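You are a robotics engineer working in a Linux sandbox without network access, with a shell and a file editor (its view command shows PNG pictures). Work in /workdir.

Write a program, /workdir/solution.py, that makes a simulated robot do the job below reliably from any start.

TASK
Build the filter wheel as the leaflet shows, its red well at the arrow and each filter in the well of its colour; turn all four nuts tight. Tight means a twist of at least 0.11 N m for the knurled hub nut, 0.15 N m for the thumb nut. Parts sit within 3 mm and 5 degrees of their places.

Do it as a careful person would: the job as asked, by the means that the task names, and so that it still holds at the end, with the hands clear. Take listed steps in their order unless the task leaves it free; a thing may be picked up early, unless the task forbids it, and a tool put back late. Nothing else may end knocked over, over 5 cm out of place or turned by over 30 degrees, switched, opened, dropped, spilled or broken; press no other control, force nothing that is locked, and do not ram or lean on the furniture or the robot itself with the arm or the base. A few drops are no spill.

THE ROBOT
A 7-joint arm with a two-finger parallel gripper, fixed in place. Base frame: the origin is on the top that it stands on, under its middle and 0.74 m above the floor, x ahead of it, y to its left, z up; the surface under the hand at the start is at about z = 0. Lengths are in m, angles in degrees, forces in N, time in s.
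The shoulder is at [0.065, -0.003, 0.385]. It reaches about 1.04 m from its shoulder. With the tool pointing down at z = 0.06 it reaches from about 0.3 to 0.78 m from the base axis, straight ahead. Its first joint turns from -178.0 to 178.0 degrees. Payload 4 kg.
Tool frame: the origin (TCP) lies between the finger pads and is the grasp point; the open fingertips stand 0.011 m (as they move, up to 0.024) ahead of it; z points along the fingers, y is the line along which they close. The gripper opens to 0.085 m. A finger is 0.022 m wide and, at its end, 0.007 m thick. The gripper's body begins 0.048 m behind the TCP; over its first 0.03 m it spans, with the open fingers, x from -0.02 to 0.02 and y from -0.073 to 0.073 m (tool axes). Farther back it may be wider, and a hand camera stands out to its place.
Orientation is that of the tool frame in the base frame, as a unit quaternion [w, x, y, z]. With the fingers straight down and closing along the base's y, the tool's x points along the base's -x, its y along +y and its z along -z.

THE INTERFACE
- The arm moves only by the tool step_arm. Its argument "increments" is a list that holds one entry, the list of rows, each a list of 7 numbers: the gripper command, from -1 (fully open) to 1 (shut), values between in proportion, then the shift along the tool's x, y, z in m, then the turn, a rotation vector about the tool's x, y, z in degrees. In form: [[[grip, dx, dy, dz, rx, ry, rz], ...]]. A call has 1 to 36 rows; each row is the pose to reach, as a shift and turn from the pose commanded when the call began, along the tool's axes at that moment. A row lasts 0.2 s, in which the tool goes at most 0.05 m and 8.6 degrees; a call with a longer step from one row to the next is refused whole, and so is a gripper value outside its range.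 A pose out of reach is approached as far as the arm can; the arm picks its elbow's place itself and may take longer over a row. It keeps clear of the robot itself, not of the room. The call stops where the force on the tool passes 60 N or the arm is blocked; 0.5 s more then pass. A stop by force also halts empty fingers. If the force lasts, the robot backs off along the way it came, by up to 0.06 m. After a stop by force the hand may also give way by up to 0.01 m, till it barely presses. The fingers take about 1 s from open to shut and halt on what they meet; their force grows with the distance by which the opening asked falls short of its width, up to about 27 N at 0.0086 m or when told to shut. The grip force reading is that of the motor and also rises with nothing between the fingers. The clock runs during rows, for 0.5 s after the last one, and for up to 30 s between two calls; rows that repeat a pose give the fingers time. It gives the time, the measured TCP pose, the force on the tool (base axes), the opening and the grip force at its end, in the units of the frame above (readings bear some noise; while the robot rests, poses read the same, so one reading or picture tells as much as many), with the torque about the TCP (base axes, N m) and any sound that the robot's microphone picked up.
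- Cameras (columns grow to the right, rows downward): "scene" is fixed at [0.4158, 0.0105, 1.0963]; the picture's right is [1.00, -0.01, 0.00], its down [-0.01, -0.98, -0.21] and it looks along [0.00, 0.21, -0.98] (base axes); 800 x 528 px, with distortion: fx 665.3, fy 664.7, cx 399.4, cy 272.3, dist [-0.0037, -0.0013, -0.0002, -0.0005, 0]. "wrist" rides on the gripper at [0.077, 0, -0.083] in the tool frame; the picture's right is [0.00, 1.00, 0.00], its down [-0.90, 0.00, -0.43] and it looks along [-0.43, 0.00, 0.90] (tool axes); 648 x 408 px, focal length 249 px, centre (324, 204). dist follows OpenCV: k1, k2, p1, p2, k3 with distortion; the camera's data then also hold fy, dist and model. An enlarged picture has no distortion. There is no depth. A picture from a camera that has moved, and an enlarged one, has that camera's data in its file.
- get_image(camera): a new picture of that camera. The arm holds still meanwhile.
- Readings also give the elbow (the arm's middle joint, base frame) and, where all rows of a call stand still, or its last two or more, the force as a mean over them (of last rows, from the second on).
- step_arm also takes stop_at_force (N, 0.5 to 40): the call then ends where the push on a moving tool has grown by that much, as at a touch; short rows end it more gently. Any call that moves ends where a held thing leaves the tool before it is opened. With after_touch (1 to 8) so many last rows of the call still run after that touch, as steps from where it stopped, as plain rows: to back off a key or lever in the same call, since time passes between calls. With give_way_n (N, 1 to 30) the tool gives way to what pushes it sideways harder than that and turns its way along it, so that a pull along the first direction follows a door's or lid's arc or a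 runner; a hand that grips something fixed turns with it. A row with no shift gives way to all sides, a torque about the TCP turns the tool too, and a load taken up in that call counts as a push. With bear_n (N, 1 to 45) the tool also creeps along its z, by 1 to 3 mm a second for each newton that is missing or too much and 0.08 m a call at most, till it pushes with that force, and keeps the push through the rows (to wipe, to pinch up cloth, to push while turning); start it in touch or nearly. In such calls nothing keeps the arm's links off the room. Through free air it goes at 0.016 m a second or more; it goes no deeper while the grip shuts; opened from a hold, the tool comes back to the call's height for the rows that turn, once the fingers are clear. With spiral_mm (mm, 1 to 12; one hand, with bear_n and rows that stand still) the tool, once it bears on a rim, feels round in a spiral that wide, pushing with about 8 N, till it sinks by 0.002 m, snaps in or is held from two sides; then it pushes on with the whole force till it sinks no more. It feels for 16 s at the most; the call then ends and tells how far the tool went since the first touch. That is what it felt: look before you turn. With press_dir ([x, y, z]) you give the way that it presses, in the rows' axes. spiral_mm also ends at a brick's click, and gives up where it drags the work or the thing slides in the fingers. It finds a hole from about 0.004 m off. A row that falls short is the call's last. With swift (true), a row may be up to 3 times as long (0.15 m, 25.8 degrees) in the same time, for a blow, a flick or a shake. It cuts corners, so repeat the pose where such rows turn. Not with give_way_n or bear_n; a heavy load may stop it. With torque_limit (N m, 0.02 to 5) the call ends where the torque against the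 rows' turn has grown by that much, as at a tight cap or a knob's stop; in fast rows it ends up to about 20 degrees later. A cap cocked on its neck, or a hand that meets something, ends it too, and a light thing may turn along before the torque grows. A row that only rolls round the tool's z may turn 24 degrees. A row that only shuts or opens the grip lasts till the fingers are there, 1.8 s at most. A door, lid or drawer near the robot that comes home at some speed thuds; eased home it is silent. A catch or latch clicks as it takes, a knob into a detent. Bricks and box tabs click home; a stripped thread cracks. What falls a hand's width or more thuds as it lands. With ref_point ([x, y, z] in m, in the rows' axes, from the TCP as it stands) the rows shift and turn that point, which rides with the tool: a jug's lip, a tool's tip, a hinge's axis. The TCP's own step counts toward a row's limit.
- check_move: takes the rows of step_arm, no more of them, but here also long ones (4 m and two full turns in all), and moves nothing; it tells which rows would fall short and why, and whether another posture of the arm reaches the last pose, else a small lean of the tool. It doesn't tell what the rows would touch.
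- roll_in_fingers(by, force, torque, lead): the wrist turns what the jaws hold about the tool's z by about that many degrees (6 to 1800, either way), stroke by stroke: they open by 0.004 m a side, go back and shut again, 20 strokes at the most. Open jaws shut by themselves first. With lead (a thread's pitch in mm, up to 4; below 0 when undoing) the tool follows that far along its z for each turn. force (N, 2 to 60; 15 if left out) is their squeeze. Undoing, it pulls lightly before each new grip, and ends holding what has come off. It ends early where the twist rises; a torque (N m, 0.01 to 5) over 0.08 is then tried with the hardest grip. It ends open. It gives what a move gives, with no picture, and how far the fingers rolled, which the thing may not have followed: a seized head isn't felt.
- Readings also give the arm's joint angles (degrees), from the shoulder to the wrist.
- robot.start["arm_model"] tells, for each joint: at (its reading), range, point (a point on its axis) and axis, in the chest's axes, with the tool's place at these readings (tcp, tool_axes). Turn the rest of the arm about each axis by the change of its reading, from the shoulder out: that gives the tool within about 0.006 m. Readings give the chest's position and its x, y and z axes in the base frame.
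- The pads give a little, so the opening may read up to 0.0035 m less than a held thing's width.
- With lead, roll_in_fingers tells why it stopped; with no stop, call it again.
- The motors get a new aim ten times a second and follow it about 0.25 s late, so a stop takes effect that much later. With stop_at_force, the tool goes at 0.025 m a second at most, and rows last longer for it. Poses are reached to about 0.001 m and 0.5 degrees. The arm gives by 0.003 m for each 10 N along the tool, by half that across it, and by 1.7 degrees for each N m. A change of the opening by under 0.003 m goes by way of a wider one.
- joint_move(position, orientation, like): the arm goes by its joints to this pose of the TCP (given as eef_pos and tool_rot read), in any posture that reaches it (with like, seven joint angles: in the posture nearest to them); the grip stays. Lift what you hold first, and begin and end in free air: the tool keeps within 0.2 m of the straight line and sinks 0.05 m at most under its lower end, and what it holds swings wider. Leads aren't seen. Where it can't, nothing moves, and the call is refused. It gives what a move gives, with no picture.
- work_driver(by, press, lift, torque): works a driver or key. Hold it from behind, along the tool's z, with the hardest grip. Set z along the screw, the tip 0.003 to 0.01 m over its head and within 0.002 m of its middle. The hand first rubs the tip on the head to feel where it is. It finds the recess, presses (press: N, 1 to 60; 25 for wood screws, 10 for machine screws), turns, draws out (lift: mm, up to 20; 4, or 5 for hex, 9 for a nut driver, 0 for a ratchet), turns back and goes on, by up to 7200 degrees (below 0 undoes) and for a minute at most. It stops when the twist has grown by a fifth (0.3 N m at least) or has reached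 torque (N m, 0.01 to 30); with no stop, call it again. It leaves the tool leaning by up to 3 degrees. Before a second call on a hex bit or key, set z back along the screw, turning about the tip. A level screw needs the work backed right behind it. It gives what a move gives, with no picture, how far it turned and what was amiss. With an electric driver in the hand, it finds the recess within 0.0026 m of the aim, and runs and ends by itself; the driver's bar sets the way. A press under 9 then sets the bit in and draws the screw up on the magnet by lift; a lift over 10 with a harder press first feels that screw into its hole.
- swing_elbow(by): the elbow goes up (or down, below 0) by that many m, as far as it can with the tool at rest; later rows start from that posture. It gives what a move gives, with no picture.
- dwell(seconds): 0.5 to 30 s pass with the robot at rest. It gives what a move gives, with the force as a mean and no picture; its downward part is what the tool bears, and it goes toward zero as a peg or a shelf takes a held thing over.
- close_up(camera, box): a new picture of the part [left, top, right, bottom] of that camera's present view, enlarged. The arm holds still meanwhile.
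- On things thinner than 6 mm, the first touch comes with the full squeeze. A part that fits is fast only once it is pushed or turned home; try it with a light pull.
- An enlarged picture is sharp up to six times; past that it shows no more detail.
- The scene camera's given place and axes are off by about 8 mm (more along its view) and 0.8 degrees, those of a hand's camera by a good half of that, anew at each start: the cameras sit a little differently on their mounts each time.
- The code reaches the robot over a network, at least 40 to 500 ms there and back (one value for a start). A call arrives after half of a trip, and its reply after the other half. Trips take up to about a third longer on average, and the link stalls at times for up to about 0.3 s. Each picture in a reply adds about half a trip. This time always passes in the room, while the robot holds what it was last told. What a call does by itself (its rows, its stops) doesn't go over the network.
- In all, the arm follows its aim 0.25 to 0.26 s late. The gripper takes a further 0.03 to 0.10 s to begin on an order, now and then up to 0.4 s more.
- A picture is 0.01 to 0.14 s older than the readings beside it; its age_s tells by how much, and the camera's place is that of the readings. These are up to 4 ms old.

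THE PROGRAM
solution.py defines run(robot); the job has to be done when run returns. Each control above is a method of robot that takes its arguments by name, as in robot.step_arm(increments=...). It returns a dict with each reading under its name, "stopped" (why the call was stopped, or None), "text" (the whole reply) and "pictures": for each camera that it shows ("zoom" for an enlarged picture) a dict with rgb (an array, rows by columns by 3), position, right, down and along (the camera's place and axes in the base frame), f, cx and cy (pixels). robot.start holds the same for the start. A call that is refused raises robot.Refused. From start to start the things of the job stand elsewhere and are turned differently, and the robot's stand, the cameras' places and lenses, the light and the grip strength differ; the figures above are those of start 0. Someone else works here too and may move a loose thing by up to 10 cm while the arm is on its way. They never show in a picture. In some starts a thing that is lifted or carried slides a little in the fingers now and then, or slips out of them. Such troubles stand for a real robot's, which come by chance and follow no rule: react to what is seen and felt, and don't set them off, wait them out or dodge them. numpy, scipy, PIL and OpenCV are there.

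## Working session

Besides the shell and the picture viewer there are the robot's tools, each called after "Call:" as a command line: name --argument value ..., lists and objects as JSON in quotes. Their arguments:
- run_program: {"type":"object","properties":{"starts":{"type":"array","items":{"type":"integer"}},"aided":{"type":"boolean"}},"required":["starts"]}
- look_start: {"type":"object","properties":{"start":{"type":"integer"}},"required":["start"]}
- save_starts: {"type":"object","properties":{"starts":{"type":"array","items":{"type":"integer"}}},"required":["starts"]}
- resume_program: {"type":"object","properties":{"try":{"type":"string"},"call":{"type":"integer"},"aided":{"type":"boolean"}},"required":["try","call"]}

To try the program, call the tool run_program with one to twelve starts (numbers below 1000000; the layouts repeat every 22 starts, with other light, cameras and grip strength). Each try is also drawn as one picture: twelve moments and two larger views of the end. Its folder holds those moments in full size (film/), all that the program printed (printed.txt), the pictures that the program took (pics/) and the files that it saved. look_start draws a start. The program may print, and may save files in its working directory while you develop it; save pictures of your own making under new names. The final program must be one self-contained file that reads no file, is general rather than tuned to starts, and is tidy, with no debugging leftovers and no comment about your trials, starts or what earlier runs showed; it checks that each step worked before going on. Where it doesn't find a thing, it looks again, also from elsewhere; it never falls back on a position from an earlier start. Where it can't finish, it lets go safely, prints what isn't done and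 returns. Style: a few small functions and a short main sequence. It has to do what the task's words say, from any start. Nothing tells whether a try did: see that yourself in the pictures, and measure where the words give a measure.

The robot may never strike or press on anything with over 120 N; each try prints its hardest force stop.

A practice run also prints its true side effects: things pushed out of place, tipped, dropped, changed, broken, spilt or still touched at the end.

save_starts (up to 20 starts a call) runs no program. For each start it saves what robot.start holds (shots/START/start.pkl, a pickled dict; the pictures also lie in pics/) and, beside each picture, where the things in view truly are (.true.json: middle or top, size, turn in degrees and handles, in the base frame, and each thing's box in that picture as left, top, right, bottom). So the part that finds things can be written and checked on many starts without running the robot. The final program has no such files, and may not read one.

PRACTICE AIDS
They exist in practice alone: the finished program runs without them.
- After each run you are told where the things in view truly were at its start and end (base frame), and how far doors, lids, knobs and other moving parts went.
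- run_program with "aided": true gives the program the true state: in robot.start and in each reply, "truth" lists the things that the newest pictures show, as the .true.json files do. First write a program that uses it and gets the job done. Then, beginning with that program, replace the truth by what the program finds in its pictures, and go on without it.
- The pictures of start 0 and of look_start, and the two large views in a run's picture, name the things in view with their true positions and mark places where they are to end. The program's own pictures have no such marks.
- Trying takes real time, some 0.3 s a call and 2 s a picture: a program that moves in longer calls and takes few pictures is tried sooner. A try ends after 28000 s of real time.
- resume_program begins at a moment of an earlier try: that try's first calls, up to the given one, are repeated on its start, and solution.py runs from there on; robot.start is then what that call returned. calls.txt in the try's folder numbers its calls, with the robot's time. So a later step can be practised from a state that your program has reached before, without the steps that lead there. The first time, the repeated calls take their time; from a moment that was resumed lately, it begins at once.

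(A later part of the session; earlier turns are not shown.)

```bash
cd /workdir; sed -n 222,315p src/b_vision.py; cat src/c_arm.py
```

```text
def close_edges(kind, eye):
    """The edges that a part shows to an eye close by, both in its own frame."""
    if kind == 'spacer':
        return joined(ring(UP * KINDS[kind].height * MM, radius * MM) for radius in (7.5, 4.4))
    if kind == 'cover':
        tubes = ((np.zeros(3), (21.4, 16.4), 18.4), (SENSOR * [1, 1, 0], (16.4, 12.7), 13.4))
        return joined([silhouette(polygon(COVER_CORNERS, 30), eye, 0, 5.8)]
                      + [silhouette(ring(centre, radius * MM), eye, 6.5, top, radius == radii[0])
                         for centre, radii, top in tubes for radius in radii])
    return part_edges(kind)


def flank_edges(picture, point, radius, height):
    """The two sides of an upright cylinder as this picture sees them."""
    across = radius * unit(bearing(picture.position - point) + 90)
    return joined(line(point + side, point + side + UP * height, 12) for side in (across, -across))


def wheel_yaw(picture, foot):
    """The wheel's yaw, from the colours of the rings round its wells."""
    tints = {'red': (2, -1, -1), 'yellow': (1, 1, -2), 'green': (-1, 2, -1), 'blue': (-1.5, -0.5, 2), 'purple': (1, -2, 1)}
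    points = joined(ring(well_place(colour) + UP * (foot[2] + 9.3 * MM), 17.4 * MM, 16) for colour in tints)[0]
    wanted = np.repeat(list(tints.values()), 16, 0)
    return best_of(lambda poses: (picture.sample(placed(points, poses)) * wanted).sum((1, 2)),
                   [foot[0]], [foot[1]], np.arange(-180, 180, 1.5))[0][2]


def examine(picture, name, point, score):
    """Checks a ring pattern against the rest of that kind's looks. Gives the Thing, or None."""
    kind, pose = KINDS[name], point.copy()
    face = ring(point + UP * kind.face[1] * MM, kind.face[0] * MM)[0]
    if not picture.shows(face).all():
        return None
    table = table_colour(picture, point)
    colour = colour_name(picture.sample(face), table)
    if colour not in kind.colours:
        return None
    if name == 'wheel':
        pose[2] = wheel_yaw(picture, point)
    if name in KEYED:
        yaws = span(pose[2], 3 if name == 'wheel' else 180, 1)
        pose, score = best_of(lambda poses: picture.edge_score(*edges_at(part_edges(name), poses)),
                              [point[0]], [point[1]], yaws)
    if name == 'cell':
        score -= 0.4 * max(0, *(picture.edge_score(*ring(point + UP * 12 * MM, bore * MM)) for bore in (3.7, 7)))
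    if name == 'spacer':
        score = 0.7 * score + 0.3 * picture.edge_score(*flank_edges(picture, point, 8 * MM, 30 * MM))
    if name == 'thumb nut' and colour == 'white':
        rim = ring(point + UP * 9 * MM, 11.5 * MM)[0]
        rim = rim[np.argsort(apart(rim, picture.position))[:10]]
        if colour_name(picture.sample(rim), table) not in ('yellow', 'orange'):
            return None
    return Thing(name, pose, colour, float(score))


def ground_grid(picture, middle, half):
    """Points 1 mm apart on what the picture shows of a square of the table."""
    corners = picture.on_level(np.array([[0, 0], [0, 1], [1, 0], [1, 1]]) * picture.rgb.shape[1::-1], 0.01)
    low = np.maximum(corners.min(0)[:2], middle[:2] - half)
    high = np.maximum(np.minimum(corners.max(0)[:2], middle[:2] + half), low + 0.03)
    x, y = np.meshgrid(np.arange(low[0], high[0], MM), np.arange(low[1], high[1], MM))
    return np.dstack([x, y, 0 * x])


def edges_from_above(picture, grid):
    """The edge tensor of the picture as laid on a level grid."""
    smooth = cv2.GaussianBlur(picture.rgb, (0, 0), 0.4 * MM / picture.pixel_size(grid.mean((0, 1))))
    return edge_tensor(picture.sample(grid, smooth), 0.6)


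def find_parts(picture, middle, half):
    """All that looks like an upright part within a square of the table."""
    ground, tensors, things = ground_grid(picture, middle, half), {}, []
    for name, kind in KINDS.items():
        rings, score = kind.rings, 0
        for radius, z in rings:
            if z not in tensors:
                tensors[z] = edges_from_above(picture, ground + UP * z * MM)
            for plane, kernel in zip(cv2.split(tensors[z]), ring_kernels(radius * MM, MM)):
                score = score + cv2.filter2D(plane, -1, kernel, borderType=cv2.BORDER_CONSTANT) / len(rings)
        peaks = (score > 0.3) & (score == cv2.dilate(score, np.ones((15, 15))))
        things += [examine(picture, name, point, value) for point, value in zip(ground[peaks], score[peaks])]
    return [thing for thing in things if thing and thing.score > 0.33]


def body_of(kind):
    """The part's cylinders, with their ends counted from the middle of the widest."""
    body = np.array(KINDS[kind].body) * MM
    return body - body[0, 1:].mean() * np.array([0, 1, 1])


def footprint(thing):

# ------------------------------------------------------------------ the arm

SHOULDER = np.array([0.06, 0, 0.385])
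WRIST_BACK = 0.3095
CAMERA = np.array([0.0769, 0, -0.083])
CAMERA_PITCH = 25.5
FULL_OPENING = 0.0853
WIDE_VIEW = (133, 0, 515, 240)
BASE_VIEW = (70, 0, 578, 320)


class Setback(Exception):
    """A step that didn't work this time."""


class Unfinished(Exception):
    """A step that can't be done."""


@dataclass(frozen=True, eq=False)
class Pose:
    """A tool pose: the camera's side faces the heading, and a tilt leans the fingers that way."""
    point: np.ndarray
    heading: float
    tilt: float = 0.0

    @property
    def axes(self):
        c, s = np.cos(np.radians(self.tilt)), np.sin(np.radians(self.tilt))
        return turned([[c, 0, s], [0, -1, 0], [s, 0, -c]], self.heading).T

    @property
    def polar(self):
        """Radius and azimuth about the first joint, height, the wrist's turn from straight out, tilt."""
        azimuth = bearing(self.point - SHOULDER)
        return np.array([apart(self.point, SHOULDER), azimuth, self.point[2], wrap(self.heading - azimuth), self.tilt])

    @staticmethod
    def from_polar(radius, azimuth, height, turn, tilt):
        return Pose(SHOULDER * [1, 1, 0] + radius * unit(azimuth) + UP * height, azimuth + turn, tilt)

    @staticmethod
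    def from_axes(point, axes):
        return Pose(point, bearing(axes[:, 0]), np.degrees(np.arcsin(axes[2, 0])))

    def shifted(self, by):
        return Pose(self.point + by, self.heading, self.tilt)

    def at_height(self, z):
        return self.shifted(UP * (z - self.point[2]))

    def in_reach(self):
        stretch = np.linalg.norm(self.point - WRIST_BACK * self.axes[:, 2] - SHOULDER)
        return 0.25 < stretch < 0.728 and abs(self.polar[3]) < 160


def path(polars, step):
    """Poses from the first polar pose through the others, at most one step apart."""
    poses = []
    for a, b in zip(polars, polars[1:]):
        d = b - a
        length = np.linalg.norm([d[0], np.radians(d[1]) * max(a[0], b[0]), d[2]])
        count = int(np.ceil(max(length / step, np.hypot(d[1] + d[3], d[4]) / 7.5, 0.1)))
        poses += [Pose.from_polar(*(a + d * k / count)) for k in range(1, count + 1)]
    return poses


def above(pose, height):
    """Where the tool comes from and goes to: straight up, or back along the fingers where they lean inward."""
    return pose.shifted(height * (UP if pose.tilt > -2 else -pose.axes[:, 2]))


def tip_ahead(opening):
    """How far the fingertips stand ahead of the TCP at this opening."""
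    return np.sqrt(0.0575 ** 2 - (0.037 - (FULL_OPENING - opening) / 2) ** 2) - 0.033


def hand_points(opening):
    """Points on the outside of the fingers, the gripper, its camera and the wrist, in the tool frame."""
    half, tip = opening / 2 / MM, tip_ahead(opening) / MM
    sections = [(11, half, tip), (11, half + 7, tip), (11, half + 9, tip - 15), (12, half + 13, tip - 30),
                (16, half + 22, tip - 40), (20, half + 30, tip - 50), (20, 68, -60), (20, 68, -90)]
    fingers = [(k * x, side * y, z) for x, y, z in sections for k in (-1, -0.5, 0, 0.5, 1) for side in (-1, 1)]
    boxes = [(x, side * y, z) for x, y, z in [(-57, 17, -80), (-57, 17, -118), (65, 15, -76), (92, 15, -76),
                                              (99, 15, -105), (78, 48, -128), (78, 48, -168)] for side in (-1, 0, 1)]
    body = [ring(UP * z, radius, 12)[0] for z, radius in [(-80, 40), (-130, 40), (-200, 45), (-260, 55), (-320, 60)]]
    return np.concatenate([fingers, boxes, *body]) * MM


@dataclass(eq=False)
class Held:
    """A part in the fingers, described as it will stand when it is put down."""
    thing: Thing
    offset: np.ndarray      # of its foot, in the tool frame
    yaw: float              # from the tool's heading
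    tilt: float             # of the tool
    width: float
    mark: Sighting = None   # how the hand camera saw it, if the grip is upright and centred

    def pose_for(self, foot, heading):
        """The tool pose that has the part's foot at this point."""
        pose = Pose(foot, heading, self.tilt)
        return pose.shifted(-pose.axes @ self.offset)

    def outline(self):
        if self.thing.kind == 'cover':
            rim = polygon(COVER_CORNERS, 12)[0]
        else:
            rim = ring(np.zeros(3), footprint(self.thing)[0], 16)[0]
        points = np.concatenate([rim, rim / 2, rim + UP * 4 * MM])
        return self.offset + turned(points, self.yaw) @ Pose(UP, 0, self.tilt).axes


class Arm:
    """The robot's controls, in a frame whose z is zero on the table."""

    def __init__(self, robot):
        self.robot = robot
        self.opening, self.held = FULL_OPENING, None
        self.level, self.mount, self.scene_shift = 0.0, np.zeros(6), np.zeros(3)
        self.note(robot.start)

    def note(self, reply, aim=None):
        """Takes in a reply. Each move misses its aim by a little and the next counts from the aim, so that is kept too."""
        self.reply, self.width = reply, reply['width']
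        self.axes = Rotation.from_quat(np.roll(reply['tool_rot'], -1)).as_matrix()
        self.pose = Pose.from_axes(np.array(reply['eef_pos']) - UP * self.level, self.axes)
        if aim is None or reply['stopped'] or np.linalg.norm(aim.point - self.pose.point) > 4 * MM:
            self.aim, self.aim_axes = self.pose, self.axes
        else:
            miss = Rotation.from_matrix(aim.axes.T @ self.axes).as_rotvec()
            self.aim_axes = aim.axes @ Rotation.from_rotvec(miss / 4).as_matrix()
            self.aim = Pose.from_axes(aim.point + (self.pose.point - aim.point) / 4, self.aim_axes)
        self.polar = self.aim.polar
        roll = reply['joint angles'][4] + reply['joint angles'][6]
        self.polar[3] = roll + wrap(self.polar[3] - roll)
        return reply

    def order(self, control, **arguments):
        try:
            return getattr(self.robot, control)(**arguments)
        except self.robot.Refused as refusal:
            raise Setback(f'the robot refused: {refusal}') from None

    def shape(self):
        """Points on the hand and on what it holds, in the tool frame."""
        hand = hand_points(max(self.width, self.opening))
        return np.concatenate([hand, self.held.outline()]) if self.held else hand

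    def foot(self):
        """Where the middle of the held part's underside is."""
        return self.pose.point + self.axes @ self.held.offset

    def rows(self, poses):
        grip = float(np.clip(1 - 2 * self.opening / FULL_OPENING, -1, 1))
        return [[[grip, *map(float, (pose.point - self.aim.point) @ self.aim_axes),
                  *map(float, Rotation.from_matrix(self.aim_axes.T @ pose.axes).as_rotvec(degrees=True))] for pose in poses]]

    def steps(self, waypoints, step=0.04):
        return path([self.polar] + [pose.polar for pose in waypoints], step)

    def play(self, poses, **options):
        """Runs through the poses, less than half a turn to a call. Gives the reason for a stop, or None."""
        while poses:
            count = next((i for i, pose in enumerate(poses[:36]) if np.trace(self.aim_axes.T @ pose.axes) < -0.85), 36)
            part, poses = poses[:max(count, 1)], poses[max(count, 1):]
            if self.note(self.order('step_arm', increments=self.rows(part), **options), part[-1])['stopped']:
                return self.reply['stopped']
        return None

    def follow(self, poses):
        stopped = self.play(poses + poses[-1:])
        if stopped or np.linalg.norm(self.pose.point - poses[-1].point) > 6 * MM:
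            raise Setback(f'a move ended short ({stopped})')

    def move(self, *waypoints, step=0.04):
        """A move through free air."""
        self.follow(self.steps(waypoints, step))

    def go_toward(self, polars, step):
        """A move through free air that need only go as far as the arm can."""
        poses = path([self.polar, *np.array(polars)], step)
        if self.play(poses + poses[-1:]):
            raise Setback(f'a move ended short ({self.reply["stopped"]})')

    def withdraw(self, height):
        """Backs off to this height, then unwinds the wrist if it is near the end of its range."""
        top = above(self.aim, max(height - self.aim.point[2], 0)).polar
        top[3] = self.polar[3] + wrap(top[3] - self.polar[3])
        self.go_toward([top, np.r_[top[:3], np.clip(top[3], -150, 150), top[4]]], 0.02)

    def raise_elbow(self):
        """Brings the elbow back up if steep poses have made it drift to one side."""
        wrist = self.pose.point - WRIST_BACK * self.axes[:, 2]
        aside = (self.reply['elbow'] - SHOULDER) @ unit(bearing(wrist - SHOULDER) + 90)
        if abs(aside) > 0.1:
            self.note(self.order('swing_elbow', by=0.3))
            log('  ELBOW', aside, (self.reply['elbow'] - SHOULDER) @ unit(bearing(wrist - SHOULDER) + 90), self.reply['stopped'], self.reply['joint angles'])

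    def feel(self, pose, force, step=2 * MM):
        """Moves slowly toward a pose and stops at a touch. Tells whether it touched."""
        stopped = self.play(self.steps([pose], step), stop_at_force=force)
        if stopped and 'force' not in stopped:
            raise Setback(stopped)
        return stopped is not None

    def work_in(self):
        """Bears down on a rim and feels round for the hole."""
        self.note(self.order('step_arm', increments=self.rows([self.aim] * 3), bear_n=10, spiral_mm=4))
        log('  spiral', self.reply['stopped'])

    def set_fingers(self, opening):
        self.opening = opening
        grip = self.rows([self.aim])[0][0][0]
        self.note(self.order('step_arm', increments=[[[grip, 0, 0, 0, 0, 0, 0]] * 2]), self.aim)

    def can_follow(self, waypoints):
        poses = self.steps(waypoints)
        picks = np.unique(np.linspace(0, len(poses) - 1, 30).round().astype(int))
        return 'every row is in reach' in self.order('check_move', increments=self.rows([poses[i] for i in picks]))['text']

    def wrist_picture(self, box=WIDE_VIEW):
        raw = self.order('close_up', camera='wrist', box=[int(round(edge)) for edge in box])['pictures']['zoom']
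        return Picture(raw, self.pose.point + self.axes @ CAMERA, self.mount)

    def wrist_zoom(self, point, half):
        """An enlarged picture of what lies within half of a point."""
        c, s = np.cos(np.radians(CAMERA_PITCH)), np.sin(np.radians(CAMERA_PITCH))
        axes = np.array([[0, -c, -s], [1, 0, 0], [0, -s, c]])
        local = ((point - self.pose.point) @ self.axes - CAMERA) @ axes - self.mount[:3]
        size = np.clip(249 * half / local[2], 34, 204) * np.array([324 / 204, 1])
        middle = np.clip(249 * local[:2] / local[2] + [324, 204], size, [648, 408] - size)
        return self.wrist_picture([*(middle - size), *(middle + size)])

    def scene_picture(self, box=(0, 0, 800, 528)):
        raw = self.order('close_up', camera='scene', box=list(box))['pictures']['zoom']
        return Picture(raw, raw['position'] + self.scene_shift)
```

```bash
cd /workdir; cat src/d_table.py
```

```text
# ------------------------------------------------------------------ the table: what is where, and ways round it

ABOVE_POSTS = 0.088
WALL = 0.145    # the hand stays within this far behind the leaflet's foot, which leaves room for the forearm


def solid(point, radius, height, half=(0, 0), yaw=0):
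    """An upright block with round corners that stands on the table."""
    return [point[0], point[1], yaw, half[0], half[1], radius, height]


def solids_of(thing):
    if thing.lean:
        radius, height = footprint(thing)
        return [solid(thing.pose, radius, thing.floor + height)]
    found = [solid(thing.pose, radius * MM, thing.floor + top * MM) for radius, _, top in KINDS[thing.kind].body]
    if thing.kind == 'cover':
        middle, small = placed(np.array([COVER_MIDDLE, SENSOR]), thing.pose)
        found += [solid(small, 16.4 * MM, thing.floor + 13.4 * MM),
                  solid(middle, 0, thing.floor + COVER_PLATE, COVER_HALF, thing.pose[2])]
    return found


def beside(points, solids):
    """How far each point is from each solid, seen from above."""
    offset = points.reshape(-1, 1, 3)[..., :2] - solids[:, :2]
    local = np.stack([(offset * unit(solids[:, 2] + turn)[:, :2]).sum(-1) for turn in (0, 90)], -1)
    excess = np.abs(local) - solids[:, 3:5]
    return np.linalg.norm(np.maximum(excess, 0), axis=-1) + np.minimum(excess.max(-1), 0) - solids[:, 5]


ROBOT = np.array([solid([0.008, 0.05], 0, 0.1, (0.11, 0.172)), solid(SHOULDER, 0.05, 0.45), solid([-0.03, 0.16], 0.04, 1)])


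def within(point, pose, middle, half):
    """Whether a point is over a rectangle that is given in the frame of a pose."""
    return np.all(np.abs(turned((point - pose) * [1, 1, 0], -pose[2]) - middle)[:2] < half)


class Table:
    """What is known of the work place."""

    def __init__(self):
        self.base = self.leaflet = None
        self.wheel_turn = 0.0   # by which the mounted wheel's red well is off the arrow
        self.things = []        # the loose parts
        self.fitted = []        # the steps done
        self.misses = []        # sightings on which the fingers closed and found nothing

    def place(self, step):
        return placed(turned(step.place, self.wheel_turn * (step.kind == 'cell')), self.base)

    def model(self):
        """The parts on the base."""
        return [Thing(step.kind, self.place(step) + UP * self.base[2], step.colour, 1, 0, step.seat) for step in self.fitted]

    def on_base(self, point):
        return within(point, self.base, BASE_MIDDLE, BASE_HALF)

    def in_work_area(self, point, margin=0.0):
        return within(point, np.r_[self.base[:2], self.leaflet[2]], 0, np.array([0.42, 0.28]) + margin)

    def blocks(self, without=None):
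        """The base and the parts. Of the thing left out, only a cover's small ring counts."""
        found = [solid(placed(BASE_MIDDLE, self.base), 0, BASE_TOP, BASE_HALF + MM, self.base[2]),
                 solid(self.base, 6.5 * MM, 69.3 * MM)] + [solid(post, 4.5 * MM, 68 * MM) for post in placed(POSTS, self.base)]
        for thing in self.things + self.model():
            found += solids_of(thing) if thing is not without else solids_of(thing)[1:2] * (thing.kind == 'cover')
        return np.array(found)

    def solids(self, gripping=None):
        """All obstacles but the leaflet. Except to grip a thing, the hand keeps out of the space that the model will fill."""
        space = [solid(self.base, 64 * MM, 72 * MM)] + [solid(post, 12 * MM, 72 * MM) for post in placed(POSTS, self.base)]
        return np.concatenate([ROBOT, self.blocks(gripping)] + [space] * (gripping is None))

    def floors(self, points):
        """The height of the highest broad surface at each point."""
        broad = np.array([block for block in self.blocks() if block[3] + block[5] > 0.03])
        return ((beside(points, broad) < 0) * broad[:, 6]).max(1)

    def possible(self, thing, shifts):
        """Those of the shifts that keep a fallen part near what could bear it, and out of the fitted parts."""
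        feet = thing.foot + shifts
        free = np.abs(feet[:, 2] - self.floors(feet) - 7 * MM) < 15 * MM
        for part in self.model():
            free &= (apart(feet, part.pose) > 0.012) | (feet[:, 2] > part.floor + footprint(part)[1] - 5 * MM)
        return shifts[free]

    def room(self, points, solids):
        """The least distance from these points to an obstacle."""
        points = points.reshape(-1, 3)
        x, y, z = turned(points - self.leaflet * [1, 1, 0], -self.leaflet[2]).T
        lean = np.radians(BOARD_LEAN)
        board = np.max([np.abs(x) - BOARD_WIDTH / 2, z * np.sin(lean) - y * np.cos(lean), z - 0.26], 0)
        return min(np.maximum(beside(points, solids), points[:, 2:] - solids[:, 6]).min(),
                   (board - np.minimum(z / 8, 0.01)).min(), (WALL - y).min())

    def room_for(self, poses, shape, gripping=None):
        """The same for a shape that rides with the tool, through these poses."""
        points = np.array([pose.point + shape @ pose.axes.T for pose in poses])
        return self.room(points, self.solids(gripping)) if points[..., 2].min() > 0 else -1.0

    def is_loose(self, picture, thing):
        """False for what only looks like a part on the table: a drawing on the leaflet, a bit of the model or of the robot."""
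        top = picture.project(thing.foot + UP * footprint(thing)[1])
        return self.in_work_area(thing.pose, 0.12) and not (
            self.on_base(thing.pose) or behind_board(picture, self.leaflet, thing.pose) or beside(thing.foot, ROBOT).min() < 0
            or any(apart(picture.on_level(top, part.floor + footprint(part)[1]), part.pose) < 0.012 for part in self.model()))

    def update(self, found):
        """Takes new sightings in the place of older ones at the same spots, unless these were much clearer."""
        found = [new for new in distinct(found) if not any(
            covers(old, new) and rank(old) > rank(new) + 0.1 and old.kind != new.kind for old in self.things)]
        self.things = found + [old for old in self.things if not any(
            apart(old.pose, new.pose) < (0.02 if old.kind == new.kind else 0.015) for new in found)]
        return found

    def forget_on_base(self):
        self.things = [thing for thing in self.things if not self.on_base(thing.pose)]

    def candidates(self, kind, colour):
        return sorted((thing for thing in self.things if thing.kind == kind and colour in (None, thing.colour)
                       and sum(apart(thing.pose, other.pose) < 0.008 for other in self.misses) < 2), key=lambda thing: -thing.score)


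def route(arm, table, goal):
    """Waypoints to a goal in free air: straight if that is clear, else higher or nearer to the robot."""
    shape = arm.shape()
    here, there = arm.polar, goal.polar
    options = [[goal]]
    for height in (max(here[2], there[2]), ABOVE_POSTS + 0.05, 0.2, 0.32):
        options.append([arm.aim.at_height(height), goal.at_height(height), goal])
        for radius in (0.45, 0.33):
            inner = [Pose.from_polar(radius, end[1], height, np.clip(end[3], -150, 150), 0) for end in (here, there)]
            options += [inner + [goal], [arm.aim.at_height(height)] + inner + [goal.at_height(height), goal]]
    wanted = min(0.012, table.room_for([arm.pose, goal], shape) - 2 * MM)
    for waypoints in options:
        poses = arm.steps(waypoints, 0.015)
        turning_back = next((i for i, pose in enumerate(poses) if pose.in_reach()), 0)
        if all(pose.in_reach() for pose in poses[turning_back:]) and table.room_for(poses, shape) > wanted:
            return waypoints
    return None


def travel(arm, table, goal):
    waypoints = route(arm, table, goal)
    if waypoints is None:
        raise Setback('no clear way there')
    arm.move(*waypoints)


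def first_possible(arm, table, plans):
    """Of (cost, poses) pairs, the cheapest whose poses the arm can get to and run through; and the way there."""
    for _, poses in sorted(plans, key=lambda plan: plan[0])[:40]:
        waypoints = route(arm, table, poses[0])
        if waypoints and arm.can_follow(waypoints + poses[1:]):
            return poses, waypoints
    raise Setback('the arm finds no way to get there')


def viewpoint(point, heading, tilt, distance, off_centre=12):
    """The tool pose that has a point this far from the camera, a little above the picture's middle."""
    sight = Pose(point, heading, tilt - CAMERA_PITCH + off_centre).axes[:, 2]
    return Pose(point - distance * sight - Pose(point, heading, tilt).axes @ CAMERA, heading, tilt)


def aim_camera(arm, table, point, distance, heading=None):
    """Brings the hand camera over a point, with the tool as upright and as near to this heading as it can be."""
    azimuth, shape, plans = bearing(point - SHOULDER), hand_points(FULL_OPENING), []
    for turn in range(-150, 151, 30):
        for tilt in (0, -12, 12, -24, 24, -36, 36, 48):
            for extra in (0, 0.05):
                pose = viewpoint(point, azimuth + turn, tilt, distance + extra)
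                if pose.point[2] > 0.07 and pose.in_reach() and table.room_for([pose], shape) > 0.02:
                    swing = abs(turn - wrap((azimuth if heading is None else heading) - azimuth))
                    plans.append((abs(tilt) + swing / 10 + extra * 200, [pose]))
    if not arm.held:
        arm.opening = FULL_OPENING
    arm.move(*first_possible(arm, table, plans)[1])
    arm.raise_elbow()


def park(arm, azimuth):
    """Draws the hand up and in, and swings it to this azimuth."""
    radius, here, height, turn, _ = arm.polar
    turn = np.clip(turn, -150, 150)
    arm.go_toward([[min(radius, 0.6), here, max(height, 0.22), turn, 0], [0.36, here, 0.3, turn, 0], [0.36, azimuth, 0.3, 0, 0]], 0.04)


def loose_parts(table, picture, middle, half, sought):
    """The upright parts in a square of the table; and the sought kind however it lies, unless it stands in the middle."""
    things = distinct(thing for thing in find_parts(picture, middle, half) if table.is_loose(picture, thing))
    if sought and KINDS[sought.kind].leans and not any(
            is_like(thing, sought) and thing.score > 0.5 and apart(thing.pose, middle) < 0.02 for thing in things):
        spots = likely_spots(picture, middle, half, colours_of(sought), [thing for thing in things if thing.score > 0.65])
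        guesses = [Thing(sought.kind, spot, sought.colour, 0, 90, floor) for spot, floor in zip(spots, table.floors(spots))]
        guesses = [guess for guess in guesses if table.is_loose(picture, guess)][:6]
        tumbled = [resting_pose([picture], guess, rests(guess.kind), around(13)) for guess in guesses]
        things += [thing for thing in tumbled if thing.score > 0.45]
    return things


def survey(arm, table, sought=None):
    """Looks for loose parts with the scene camera, tile by tile."""
    if sought:
        park(arm, -85)
    tiles = [(left, top, left + 300, top + 198) for top in (0, 165, 330) for left in (0, 250, 500)]
    table.update([thing for tile in tiles for thing in loose_parts(table, arm.scene_picture(tile), table.base, 0.68, sought)])


def glance(arm, table, point, half, sought):
    """Looks for loose parts round a point with the hand camera."""
    return table.update(loose_parts(table, arm.wrist_picture(), point, half, sought))


def other_side(arm):
    """A heading well away from the present one, within the wrist's range."""
    return arm.polar[1] + arm.polar[3] - np.copysign(140, arm.polar[3])


def measure_base(arm, table, heading):
    """Looks at the base from over its spindle, and updates its pose and the wheel's turn."""
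    for height in (0.15, 0.24, 0.3):
        travel(arm, table, Pose(table.base * [1, 1, 0] + UP * height, heading))
        picture = arm.wrist_picture(BASE_VIEW)
        pose = refine_base(picture, table.base)
        if pose is None:
            rough = find_base(picture, table.base, 0.3, table.base[2])
            pose = None if rough is None else refine_base(picture, rough)
        if pose is not None:
            moved, table.base = apart(pose, table.base), pose
            if moved < 0.01:
                break
    else:
        raise Setback('the base is not where it was')
    table.wheel_turn = wheel_turn(picture, table.base)


def search_model(arm, table, sought):
    """Looks from two sides for a small part that has fallen on the model."""
    measure_base(arm, table, bearing(table.base - SHOULDER))
    pictures, found = [], []
    for _ in range(2):
        aim_camera(arm, table, table.base * [1, 1, 0] + UP * WHEEL_SEAT, 0.27, other_side(arm))
        pictures.append(arm.wrist_picture())
    for spot in placed(combinations(span(0, 0.08, 0.04), span(0, 0.08, 0.04), 0), table.base):
        guess = Thing(sought.kind, spot, sought.colour, 0, 90, table.floors(spot)[0] + 4 * MM)
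        found.append(resting_pose(pictures, guess, {45, *rests(guess.kind)}, table.possible(guess, around(24, 30))))
    found = distinct(thing for thing in found if thing.score > 0.45)
    log('  on the model', [(thing.foot.round(3), thing.lean, round(float(thing.score), 2)) for thing in found])
    table.things += found[:3]


def get_bearings(arm, table):
    """Finds the base and the leaflet, and calibrates both cameras on the base."""
    for azimuth in (-85, -45, -120):
        park(arm, azimuth)
        overview = arm.scene_picture()
        rough = find_base(overview, SHOULDER + [0.3, 0.1, 0], 0.7)
        if rough is not None:
            leaflet, score = find_leaflet(overview, rough)
            if score > 0.5:
                break
    else:
        raise Setback('the base or the leaflet is not in sight')
    table.base, table.leaflet = rough, leaflet
    survey(arm, table)
    azimuth, pictures = bearing(rough - SHOULDER), []
    for turn, tilt, distance, aside in ((0, 0, 0.33, 0), (0, 28, 0.27, 0), (-120, 0, 0.25, 0.04), (-40, 0, 0.22, -0.04),
                                        (110, 0, 0.23, 0.04), (0, -20, 0.27, 0)):
        pose = viewpoint(table.base * [1, 1, 0] + aside * unit(azimuth + turn + 90), azimuth + turn, tilt, distance, 8)
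        if pose.in_reach() and route(arm, table, pose):
            travel(arm, table, pose)
            pictures.append(arm.wrist_picture(BASE_VIEW))
            if len(pictures) == 1:
                seen = find_base(pictures[0], table.base, 0.3)
                if seen is None:
                    raise Setback('the hand camera does not see the base')
                table.base = seen
    arm.mount, table.base, arm.level, agreement = calibrate(pictures, table.base)
    arm.note(arm.reply)
    log('calibration', arm.mount * 1e3, table.base, arm.level, agreement, len(pictures))
    if agreement < 0.7:
        raise Setback('the views of the base disagree')
    arm.scene_shift = (table.base - rough) * [1, 1, 0]
    table.leaflet = leaflet + arm.scene_shift
    for thing in table.things:
        thing.pose = thing.pose + arm.scene_shift
```

```bash
cd /workdir; cat src/e_task.py
```

```text
# ------------------------------------------------------------------ picking up and setting down

SPARE_OPENING = 10 * MM
TILTS = (0, -8, 10, -16, 20, -24, 30, -30, -36, -42, 40, 48, 54)


def grip_width(thing, heading):
    """A tumbled part is gripped by its round side, by its ends, or askew."""
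    kind, endwise = KINDS[thing.kind], abs(thing.axes[:, 2] @ unit(heading + 90))
    return (kind.grip[0] * np.sqrt(max(1 - endwise ** 2, 0)) + (kind.height + 1) * endwise) * MM


def righting(thing, heading, tilt):
    """The change of tilt that takes a part so gripped to its next rest on the way to upright; 0 if there is none."""
    if thing.lean == 180:
        turn = 90 if tilt < 0 else -90
    else:
        along = np.cos(np.radians(heading - thing.pose[2]))
        turn = thing.lean * np.sign(along) * (abs(along) > 0.99)
    return turn if min(TILTS) <= tilt + turn <= max(TILTS) else 0


def grasp_pose(thing, heading, tilt):
    """The tool pose whose pads meet the part's sides, with the fingertips just clear of what lies below."""
    sine, cosine, along = np.sin(np.radians(tilt)), np.cos(np.radians(tilt)), Pose(UP, heading, tilt).axes[:, 2]
    if thing.lean % 180:
        depth = (thing.middle[2] - thing.floor - 1.5 * MM - 11 * MM * abs(sine)) / cosine
        tips = thing.middle + min(depth, 5 * MM) * along
    else:
        clear = 1.3 if thing.lean else 3 if tilt and thing.kind == 'cell' else KINDS[thing.kind].grip[1]
        tips = thing.foot + MM * (clear * UP + 11 * (abs(sine) * UP + sine * cosine * unit(heading)))
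    return Pose(tips - tip_ahead(grip_width(thing, heading)) * along, heading, tilt)


def grasp_room(table, thing, pose):
    """The room in mm that the hand has on its way down to a grip, and as it closes."""
    sweep, width = [above(pose, height) for height in (0.06, 0.04, 0.02, 0.01, 0)], grip_width(thing, pose.heading)
    if not all(step.in_reach() for step in sweep):
        return -np.inf
    return min(table.room_for(sweep, hand_points(width + SPARE_OPENING), thing),
               table.room_for([pose], hand_points(width), thing)) / MM


def grasp_poses(thing):
    """Grips to choose from, each with a cost for being rough: askew, shallow, or with the part off the middle of the pads."""
    azimuth = bearing(thing.pose - SHOULDER)
    for tilt in TILTS:
        if thing.lean % 180:
            headings = thing.pose[2] + np.arange(4) * 90
        else:
            headings = span(azimuth, 150 if tilt == 0 else 120 if thing.lean or thing.floor else 60, 10)
        grips = [(0, grasp_pose(thing, heading, tilt)) for heading in headings]
        if tilt in (0, -16, 20, 40) and KINDS[thing.kind].leans:
            grips += [(45, grasp_pose(thing, heading, tilt).shifted(shift * MM * unit(heading)))
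                      for heading in thing.pose[2] + np.arange(20) * 18 for shift in (-6, 0, 6)]
        yield from grips
        if thing.floor:
            yield from ((roughness + 12, pose.shifted(3 * MM * UP)) for roughness, pose in grips)


def grasp_plans(table, thing, tried):
    """Ways to grip a part, with their costs.

    Best is one with room to spare and not tried before: upright for an upright part, else one that can right it.
    """
    plans = []
    for roughness, pose in grasp_poses(thing):
        final_turn = wrap(pose.heading - thing.pose[2] + table.base[2] - bearing(table.base - SHOULDER))
        room = grasp_room(table, thing, pose)
        if room < -2 or thing.kind in KEYED and not pose.tilt and abs(final_turn) > 140:
            continue
        change = righting(thing, pose.heading, pose.tilt)
        if change:
            cost = abs(pose.tilt + change / 2 - 9) + 5 * (pose.tilt > 0) - 60
        else:
            cost = 30 * (pose.tilt != 0) + abs(pose.tilt) / 2
        repeats = sum(abs(wrap(2 * (pose.heading - heading))) < 50 for heading in tried)
        cost += roughness + abs(pose.polar[3]) / 30 + 15 * repeats - 8 * min(room, 3) - min(room, 12)
        plans.append((cost, [above(pose, 0.06), pose]))
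    return plans


def enlarged(arm, kind, foot):
    half = 0.075 if kind in KEYED else (KINDS[kind].radius + 10) * MM
    return arm.wrist_zoom(foot + UP * KINDS[kind].height * MM, half)


def inspect(arm, kind, foot, yaw, sideways=3.2):
    """Takes an enlarged picture of a part, and compares it with the place where it should be."""
    seen = sight(enlarged(arm, kind, foot), kind, foot, yaw, sideways)
    log('  sight', kind, np.array([seen.ahead, seen.aside, seen.turn, seen.pitch]), seen.score)
    return seen


def measure_aloft(arm, table, thing):
    """Corrects the pose of a small part that may rest on anything and lean any way, from two enlarged pictures."""
    pictures = [arm.wrist_zoom(thing.middle, 0.032)]
    aim_camera(arm, table, thing.middle, 0.19, other_side(arm))
    pictures.append(arm.wrist_zoom(thing.middle, 0.032))
    rest = resting_pose(pictures, thing, {15, 30, 45, 65, *rests(thing.kind)}, table.possible(thing, around(9, 20)))
    thing.pose, thing.lean, thing.floor = rest.pose, rest.lean, rest.floor * (rest.floor > 2.5 * MM)
    return rest.score > (0.45 if colours_of(thing) == ('white',) else 0.6)


def measure(arm, table, thing):
    """Corrects a part's pose from close by. Tells whether the pictures show the part."""
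    small = bool(KINDS[thing.kind].leans)
    if small and table.floors(ring(thing.foot, footprint(thing)[0] + 2 * MM)[0]).any():
        if not measure_aloft(arm, table, thing):
            return False
        if thing.floor or thing.lean % 180:
            return True
    picture = enlarged(arm, thing.kind, thing.foot)
    if small:
        rest = resting_pose([picture], thing, rests(thing.kind), around(9))
        thing.pose, thing.lean = rest.pose, rest.lean
        if thing.kind == 'hub nut' and not thing.lean and shows_lead_in(picture, thing):
            thing.lean = 180
        if thing.lean:
            return rest.score > 0.4
    seen = sight(picture, thing.kind, thing.foot, thing.pose[2])
    log('  sight', thing.kind, np.array([seen.ahead, seen.aside, seen.turn, seen.pitch]), seen.score)
    thing.pose = thing.pose + seen.change
    return seen.score > 0.3


def confirm(arm, table, guess):
    """Looks at a sighting from close by. Gives the part with its exact pose, or None if it isn't there."""
    plans = grasp_plans(table, guess, ())
    heading = min(plans, key=lambda plan: plan[0])[1][1].heading if plans else None
    try:
        aim_camera(arm, table, guess.foot + UP * footprint(guess)[1], 0.23 if guess.kind in KEYED else 0.19, heading)
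    finally:
        table.things.remove(guess)
    seen = table.update([replace(guess)]) if guess.floor else glance(arm, table, guess.pose, 0.16, guess)
    for thing in sorted(seen, key=lambda thing: apart(thing.pose, guess.pose)):
        if is_like(thing, guess) and apart(thing.pose, guess.pose) < 0.03:
            table.things.remove(thing)
            if measure(arm, table, thing):
                if thing.kind == 'hub nut' and thing.lean == 90 and abs(wrap(thing.pose[2] - guess.pose[2])) > 90:
                    thing.pose[2] += 180    # its ends look alike, so the top is where it was put
                log('located', thing.kind, thing.colour, (guess.pose - thing.pose) * [1e3, 1e3, 1], thing.pose * [1e3, 1e3, 1], thing.score, 'lean', thing.lean, 'floor', thing.floor, true_state(arm, thing))
                table.forget_on_base()
                table.things.append(thing)
                return thing
    log('NOT THERE', guess)
    return None


def looks(arm, table, sought):
    """Ever wider searches, one after each yield: round the hand, on the model, by the scene camera, patch by patch."""
    def look_at(patch):
        aim_camera(arm, table, patch, 0.34)
        glance(arm, table, patch, 0.24, sought)

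    yield
    azimuth = bearing(table.base - SHOULDER)
    rows = ((0.3, (35, 70, 0, -35)), (0.14, (-20, 40)), (0.55, (-35, -12, 10, 35, 55)), (0.78, (10, -5, -25)))
    patches = [partial(look_at, Pose.from_polar(radius, azimuth + side, 0, 0, 0).point) for radius, sides in rows for side in sides]
    overall = [partial(search_model, arm, table, sought)] * bool(KINDS[sought.kind].leans) + [partial(survey, arm, table, sought)]
    for search in [partial(look_at, arm.pose.point * [1, 1, 0])] + overall + patches + overall:
        log('SEARCH', search.func.__name__, search.args[0] if len(search.args) == 1 else '')
        try:
            search()
        except Setback:
            continue
        yield


def locate(arm, table, sought):
    """Finds a loose part and measures its pose from close by."""
    for _ in looks(arm, table, sought):
        for _ in range(4):
            for guess in table.candidates(sought.kind, sought.colour)[:1]:
                try:
                    thing = confirm(arm, table, guess)
                except Setback as trouble:
                    log('CANNOT LOOK', guess, trouble)
                    continue
                if thing:
                    return thing
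    if not table.misses:
        raise Unfinished('it is nowhere to be found')
    table.misses.clear()
    raise Setback('it was not found')


def inspect_held(arm):
    return inspect(arm, arm.held.thing.kind, arm.foot(), arm.pose.heading + arm.held.yaw, 0.8)


def still_held(arm):
    return abs(arm.width - arm.held.width) < 3 * MM


def holding(arm, thing, pose):
    """Describes the part that the fingers have just closed on. One gripped askew has turned to fit them."""
    turn, width = righting(thing, pose.heading, pose.tilt), grip_width(thing, pose.heading) - MM
    righted = replace(thing, lean=thing.lean - abs(turn))
    offset = (thing.middle - arm.pose.point) @ arm.axes * [1, 0, 1]
    offset -= (righted.middle - righted.foot) @ Pose(UP, 0, pose.tilt + turn).axes
    yaw = 180 * (turn < 0) if turn else thing.pose[2] - arm.pose.heading
    if thing.lean % 180 and not turn and 9 * MM < arm.width < width:
        width = arm.width
    return Held(righted, offset, yaw, pose.tilt + turn, width)


def pick(arm, table, thing, tried):
    """Grips a part and lifts it."""
    arm.opening = KINDS[thing.kind].grip[0] * MM + SPARE_OPENING
    (start, pose), waypoints = first_possible(arm, table, grasp_plans(table, thing, tried))
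    arm.opening = grip_width(thing, pose.heading) + SPARE_OPENING
    arm.move(*waypoints, above(pose, 0.03 if thing.lean else footprint(thing)[1] + (10 - KINDS[thing.kind].grip[1]) * MM))
    if not (thing.lean or thing.floor or inspect(arm, thing.kind, thing.foot, thing.pose[2]).agrees(2.5)):
        raise Setback('it is no longer where it was seen')
    tried.append(pose.heading)
    if arm.feel(pose, 5, 4 * MM) and arm.pose.point[2] > pose.point[2] + 2 * MM:
        raise Setback('the fingers met something')
    if np.linalg.norm(arm.pose.point - pose.point) > 1.2 * MM:
        arm.move(pose)
    arm.set_fingers(0)
    arm.held = holding(arm, thing, pose)
    log('picked', pose.polar, 'err', (arm.pose.point - pose.point) * 1e3, 'width', arm.width, 'to', arm.held.tilt, arm.held.thing.lean, 'off', arm.held.offset * 1e3, 'room', grasp_room(table, thing, pose))
    if not (thing.lean or thing.floor or pose.tilt) and abs(arm.held.offset[0]) < 3 * MM:
        arm.held.mark = inspect_held(arm)
    if arm.width < 3 * MM:
        table.misses.append(thing)
    if not still_held(arm) or arm.held.mark and not arm.held.mark.agrees(4):
        arm.held = None
        raise Setback('the fingers missed it')
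    tried.pop()
    table.things.remove(thing)
    arm.move(start)


def can_right(table, thing):
    """Whether the hand has room for a grip that takes a tumbled part nearer to upright."""
    return any(righting(thing, heading, tilt) and grasp_room(table, thing, grasp_pose(thing, heading, tilt)) > 6
               for heading, tilt in ((thing.pose[2], -36), (thing.pose[2] + 180, 54)))


def free_spots(table, wanted, radius):
    """Spots for a part of this radius that the upright tool reaches, with their costs: roomy and near is best."""
    spots = [Pose.from_polar(distance, azimuth, 0, 0, 0).point for distance in np.arange(0.33, 0.7, 0.03)
             for azimuth in span(bearing(table.base - SHOULDER), 80, 4)]
    solids = table.solids()
    rooms = [(table.room(spot, solids) - radius, spot) for spot in spots if table.in_work_area(spot)]
    return sorted(((apart(spot, wanted) - 12 * min(room, 0.025), spot) for room, spot in rooms if room > 4 * MM),
                  key=lambda pair: pair[0])


def set_down(arm, table):
    """Puts the held part on a free spot where it is handy for the next grip, and lets go."""
    held, shape, plans = arm.held, arm.shape(), []
    wanted = (arm.foot() + table.base) / 2 if held.tilt > 0 and not held.thing.lean else arm.foot()
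    lift = MM - min((shape - held.offset) @ Pose(UP, 0, held.tilt).axes[2])
    for cost, spot in free_spots(table, wanted, max(footprint(held.thing)[0], 0.015)):
        for turn in span(0, 120 if held.thing.lean or abs(held.tilt) > 30 else 30, 30):
            pose = held.pose_for(spot + UP * lift, bearing(spot - SHOULDER) + turn)
            after = replace(held.thing, pose=spot + UP * (pose.heading + held.yaw), floor=0)
            if pose.in_reach() and above(pose, 0.05).in_reach():
                room = table.room_for([pose], shape)
                if room > 4 * MM and (not after.lean or can_right(table, after)):
                    plans.append((cost - 12 * min(room, 0.025) + abs(turn) / 1000, [above(pose, 0.05), pose]))
        if len(plans) > 60:
            break
    (start, pose), waypoints = first_possible(arm, table, plans)
    arm.move(*waypoints, above(pose, 0.015))
    touched = arm.feel(pose.shifted(-8 * MM * UP), 4, 1.5 * MM)
    log('set down', pose.polar, touched, arm.foot(), 'lift', lift)
    let_go(arm, table)
    arm.move(start)


def let_go(arm, table):
    """Opens the fingers, and notes that the part is now loose below them."""
    held, pose = arm.held, np.r_[arm.foot()[:2], arm.pose.heading + arm.held.yaw]
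    table.things.append(replace(held.thing, pose=pose, score=1.2, floor=0))
    arm.held = None
    arm.set_fingers(held.width + SPARE_OPENING)


def fetch(arm, table, step, tried):
    """Gets a part upright into the upright hand; a tumbled or far one takes several grips."""
    for _ in range(6):
        pick(arm, table, locate(arm, table, step), tried)
        if arm.held.mark:
            return
        set_down(arm, table)
    raise Setback('no upright grip')


# ------------------------------------------------------------------ building

@dataclass(frozen=True, eq=False)
class Step:
    """One part's way into the model, in the base's frame."""
    kind: str
    place: np.ndarray
    entry: float            # the height of its foot where it meets the post or the well
    stop: float             # where it comes to rest by itself
    seat: float             # where it is in the end
    colour: str = None
    torque: float = 0.0     # N m, the twist at which a nut is tight

    @property
    def name(self):
        return f'{self.colour} {self.kind}' if self.colour else self.kind


def leaflet_steps():
    spindle, spindle_top, post_top = np.zeros(3), 69.3 * MM, 68 * MM
    return [Step('bush', spindle, spindle_top, BASE_TOP, BASE_TOP),
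            Step('wheel', spindle, spindle_top, WHEEL_SEAT, WHEEL_SEAT),
            *(Step('cell', well_place(colour), 37.5 * MM, 31 * MM, 31 * MM, colour) for colour in CELL_COLOURS),
            Step('disc', spindle, spindle_top, 46 * MM, 46 * MM),
            Step('hub nut', spindle, spindle_top, 65.5 * MM, 59.5 * MM, torque=0.11),
            *(Step('spacer', post, post_top, BASE_TOP, BASE_TOP) for post in POSTS),
            Step('cover', spindle, 71.5 * MM, 53.4 * MM, 53.4 * MM),
            *(Step('thumb nut', post, post_top, 64 * MM, 57.5 * MM, torque=0.15) for post in POSTS)]


def placing_heading(arm, table, step):
    """A keyed part sets the heading; else the fingers close round the wheel, clear of the neighbours."""
    azimuth = bearing(table.place(step) - SHOULDER)
    if step.kind in KEYED:
        return table.base[2] - arm.held.yaw
    if step.kind in ('cell', 'spacer'):
        outward = bearing(table.place(step) - table.base)
        return outward if abs(wrap(outward - azimuth)) < 90 else outward + 180
    return azimuth


def check_grip(arm):
    """Makes sure that the part sits in the fingers as it was gripped, and notes its exact yaw."""
    if not still_held(arm):
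        raise Setback('it slipped out of the fingers')
    seen, mark = inspect_held(arm), arm.held.mark
    if not seen.agrees(5) or abs(seen.ahead - mark.ahead) > 1.0 or abs(seen.pitch - mark.pitch) > 2.5:
        raise Setback('it slid in the fingers')
    arm.held.yaw += seen.turn


def lower_onto(arm, step):
    """Lowers the held part by feel till it rests. Tells whether that is as deep as it should go.

    The loose wheel tips under a cell, so a cell is lowered to its depth and not pressed home.
    """
    lowest = step.stop - (0.8 if step.kind == 'cell' else 4) * MM
    legs = ((max(step.entry - 6 * MM, lowest), 5, MM), (step.stop + 4 * MM, 7, 3 * MM), (lowest, 5, MM))
    for attempt in range(3):
        if attempt:
            arm.work_in()
        touched = any(arm.feel(arm.aim.shifted(UP * (height - arm.foot()[2])), force, pace)
                      for height, force, pace in legs if arm.foot()[2] > height + MM)
        log('  touch', touched, (arm.foot()[2] - step.stop) * 1e3, arm.reply['contact_force'])
        if not still_held(arm):
            raise Setback('it slipped out of the fingers')
        gap = (arm.foot()[2] - step.stop) / MM
        if gap < (1.6 if step.torque else 2.5):
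            return step.kind == 'cell' or (touched or arm.reply['contact_force'][2] > 4) and gap > (-3.5 if step.torque else -9)
    return False


def tighten(arm, step):
    """Runs a nut down its thread till the twist rises past the step's torque, then makes sure with harder strokes."""
    rolled = 0
    for _ in range(6):
        reply = arm.note(arm.order('roll_in_fingers', by=1800, torque=1.4 * step.torque, lead=1.0))
        rolled += reply['fingers rolled']
        log('  roll', reply['fingers rolled'], reply['stopped'], arm.pose.point, arm.polar[3], reply.get('sound'))
        if reply['stopped']:
            break
    if 'torque asked' not in (reply['stopped'] or '') or rolled < 0.6 * 360 * (step.stop - step.seat) / MM:
        raise Unfinished('the nut did not run down and come tight')
    for _ in range(3):
        reply = arm.note(arm.order('roll_in_fingers', by=45, torque=2 * step.torque, lead=1.0))
        log('  more', reply['fingers rolled'], reply['stopped'], reply.get('sound'), test_torque(arm, step))


def is_seated(arm, table, step):
    """Whether the hand camera shows the part in its place, from where it is or from a second side."""
    if inspect(arm, step.kind, table.place(step) + UP * step.seat, table.base[2]).agrees(3):
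        return True
    measure_base(arm, table, other_side(arm))
    foot = table.place(step) + UP * step.seat
    aim_camera(arm, table, foot, 0.22, arm.pose.heading)
    return inspect(arm, step.kind, foot, table.base[2] + table.wheel_turn * (step.kind == 'wheel')).agrees(3.5)


def put_in(arm, table, step):
    """Takes the held part to its place, seats it and lets go."""
    for _ in range(2):
        measure_base(arm, table, placing_heading(arm, table, step))
        if step.kind in CLAMPS and abs(table.wheel_turn) > 2.4:
            raise Setback('the wheel has turned')
        arm.move(arm.held.pose_for(table.place(step) + UP * ABOVE_POSTS, placing_heading(arm, table, step)))
        check_grip(arm)
        arm.move(arm.held.pose_for(table.place(step) + UP * (step.entry + 4 * MM), placing_heading(arm, table, step)))
        log('  over', (arm.foot() - table.place(step))[:2] * 1e3, wrap(arm.pose.heading - placing_heading(arm, table, step)))
        if lower_onto(arm, step):
            break
        arm.withdraw(0.14)
    else:
        raise Setback('it does not go in')
    arm.held = None
    if step.torque:
        tighten(arm, step)
    arm.set_fingers((KINDS[step.kind].grip[0] + 6) * MM)
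    arm.withdraw(0.14)
    if not (step.torque or is_seated(arm, table, step)):
        raise Setback('it is not in its place')


def true_wheel(arm, table):
    """Turns the mounted wheel till its red well is at the arrow: by its hub, or by the red cell once the disc is on."""
    clamped = any(step.kind in CLAMPS for step in table.fitted)
    step = next(step for step in table.fitted if step.name == ('red cell' if clamped else 'wheel'))
    arm.opening = opening = (KINDS[step.kind].grip[0] + 6) * MM
    for _ in range(3):
        heading = placing_heading(arm, table, step) if clamped else bearing(table.base - SHOULDER)
        measure_base(arm, table, heading)
        if abs(table.wheel_turn) < 1.6:
            return
        pose = grasp_pose(Thing(step.kind, table.place(step), step.colour, 1, 0, step.seat), heading, 0)
        spindle = table.base * [1, 1, 0]
        arm.move(above(pose, 0.06), above(pose, 0.02))
        if not arm.feel(pose, 5, 3 * MM):
            arm.set_fingers(0)
            for turn in np.linspace(0, -table.wheel_turn, 2 + int(abs(table.wheel_turn) // 10))[1:]:
                arm.move(Pose(spindle + turned(pose.point - spindle, turn), heading + turn), step=3 * MM)
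            arm.set_fingers(opening)
        arm.withdraw(0.14)


def recover(arm, table):
    """Brings the hand back up into free air, empty."""
    if arm.held:
        arm.set_fingers(0)
        if not still_held(arm):
            let_go(arm, table)
    elif arm.pose.point[2] < 0.1:
        arm.set_fingers(max(arm.width + 6 * MM, arm.opening))
    if arm.pose.point[2] < 0.1 or abs(arm.polar[3]) > 160:
        arm.withdraw(0.12)
    if arm.held:
        set_down(arm, table)


def carry_out(arm, table, step):
    tried = []
    for _ in range(12):
        try:
            recover(arm, table)
            if step.kind in (*CLAMPS, 'cover') and not any(table.on_base(thing.pose) for thing in table.things):
                true_wheel(arm, table)
            fetch(arm, table, step, tried)
            put_in(arm, table, step)
            table.fitted.append(step)
            table.misses.clear()
            log('DONE', step.name, arm.reply['t'], clock())
            return
        except Setback as trouble:
            print(f'{step.name}: {trouble}', arm.reply['t'], arm.pose.point, arm.width)
            if DEBUG:
                arm.scene_picture()
                arm.wrist_picture((0, 0, 648, 408))
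    raise Unfinished('it failed again and again')


def run(robot):
    arm, table, steps = Arm(robot), Table(), leaflet_steps()
    try:
        get_bearings(arm, table)
        while steps:
            carry_out(arm, table, steps[0])
            steps.pop(0)
        print('The filter wheel is built.')
    except (Setback, Unfinished) as trouble:
        print(f'Stopped at the {steps[0].name}: {trouble}. Not done:', ', '.join(step.name for step in steps))
    try:
        recover(arm, table)
        if DEBUG:
            measure_base(arm, table, arm.polar[1])
        park(arm, -20)
    except Setback as trouble:
        print(f'The hand could not be parked: {trouble}.')
```

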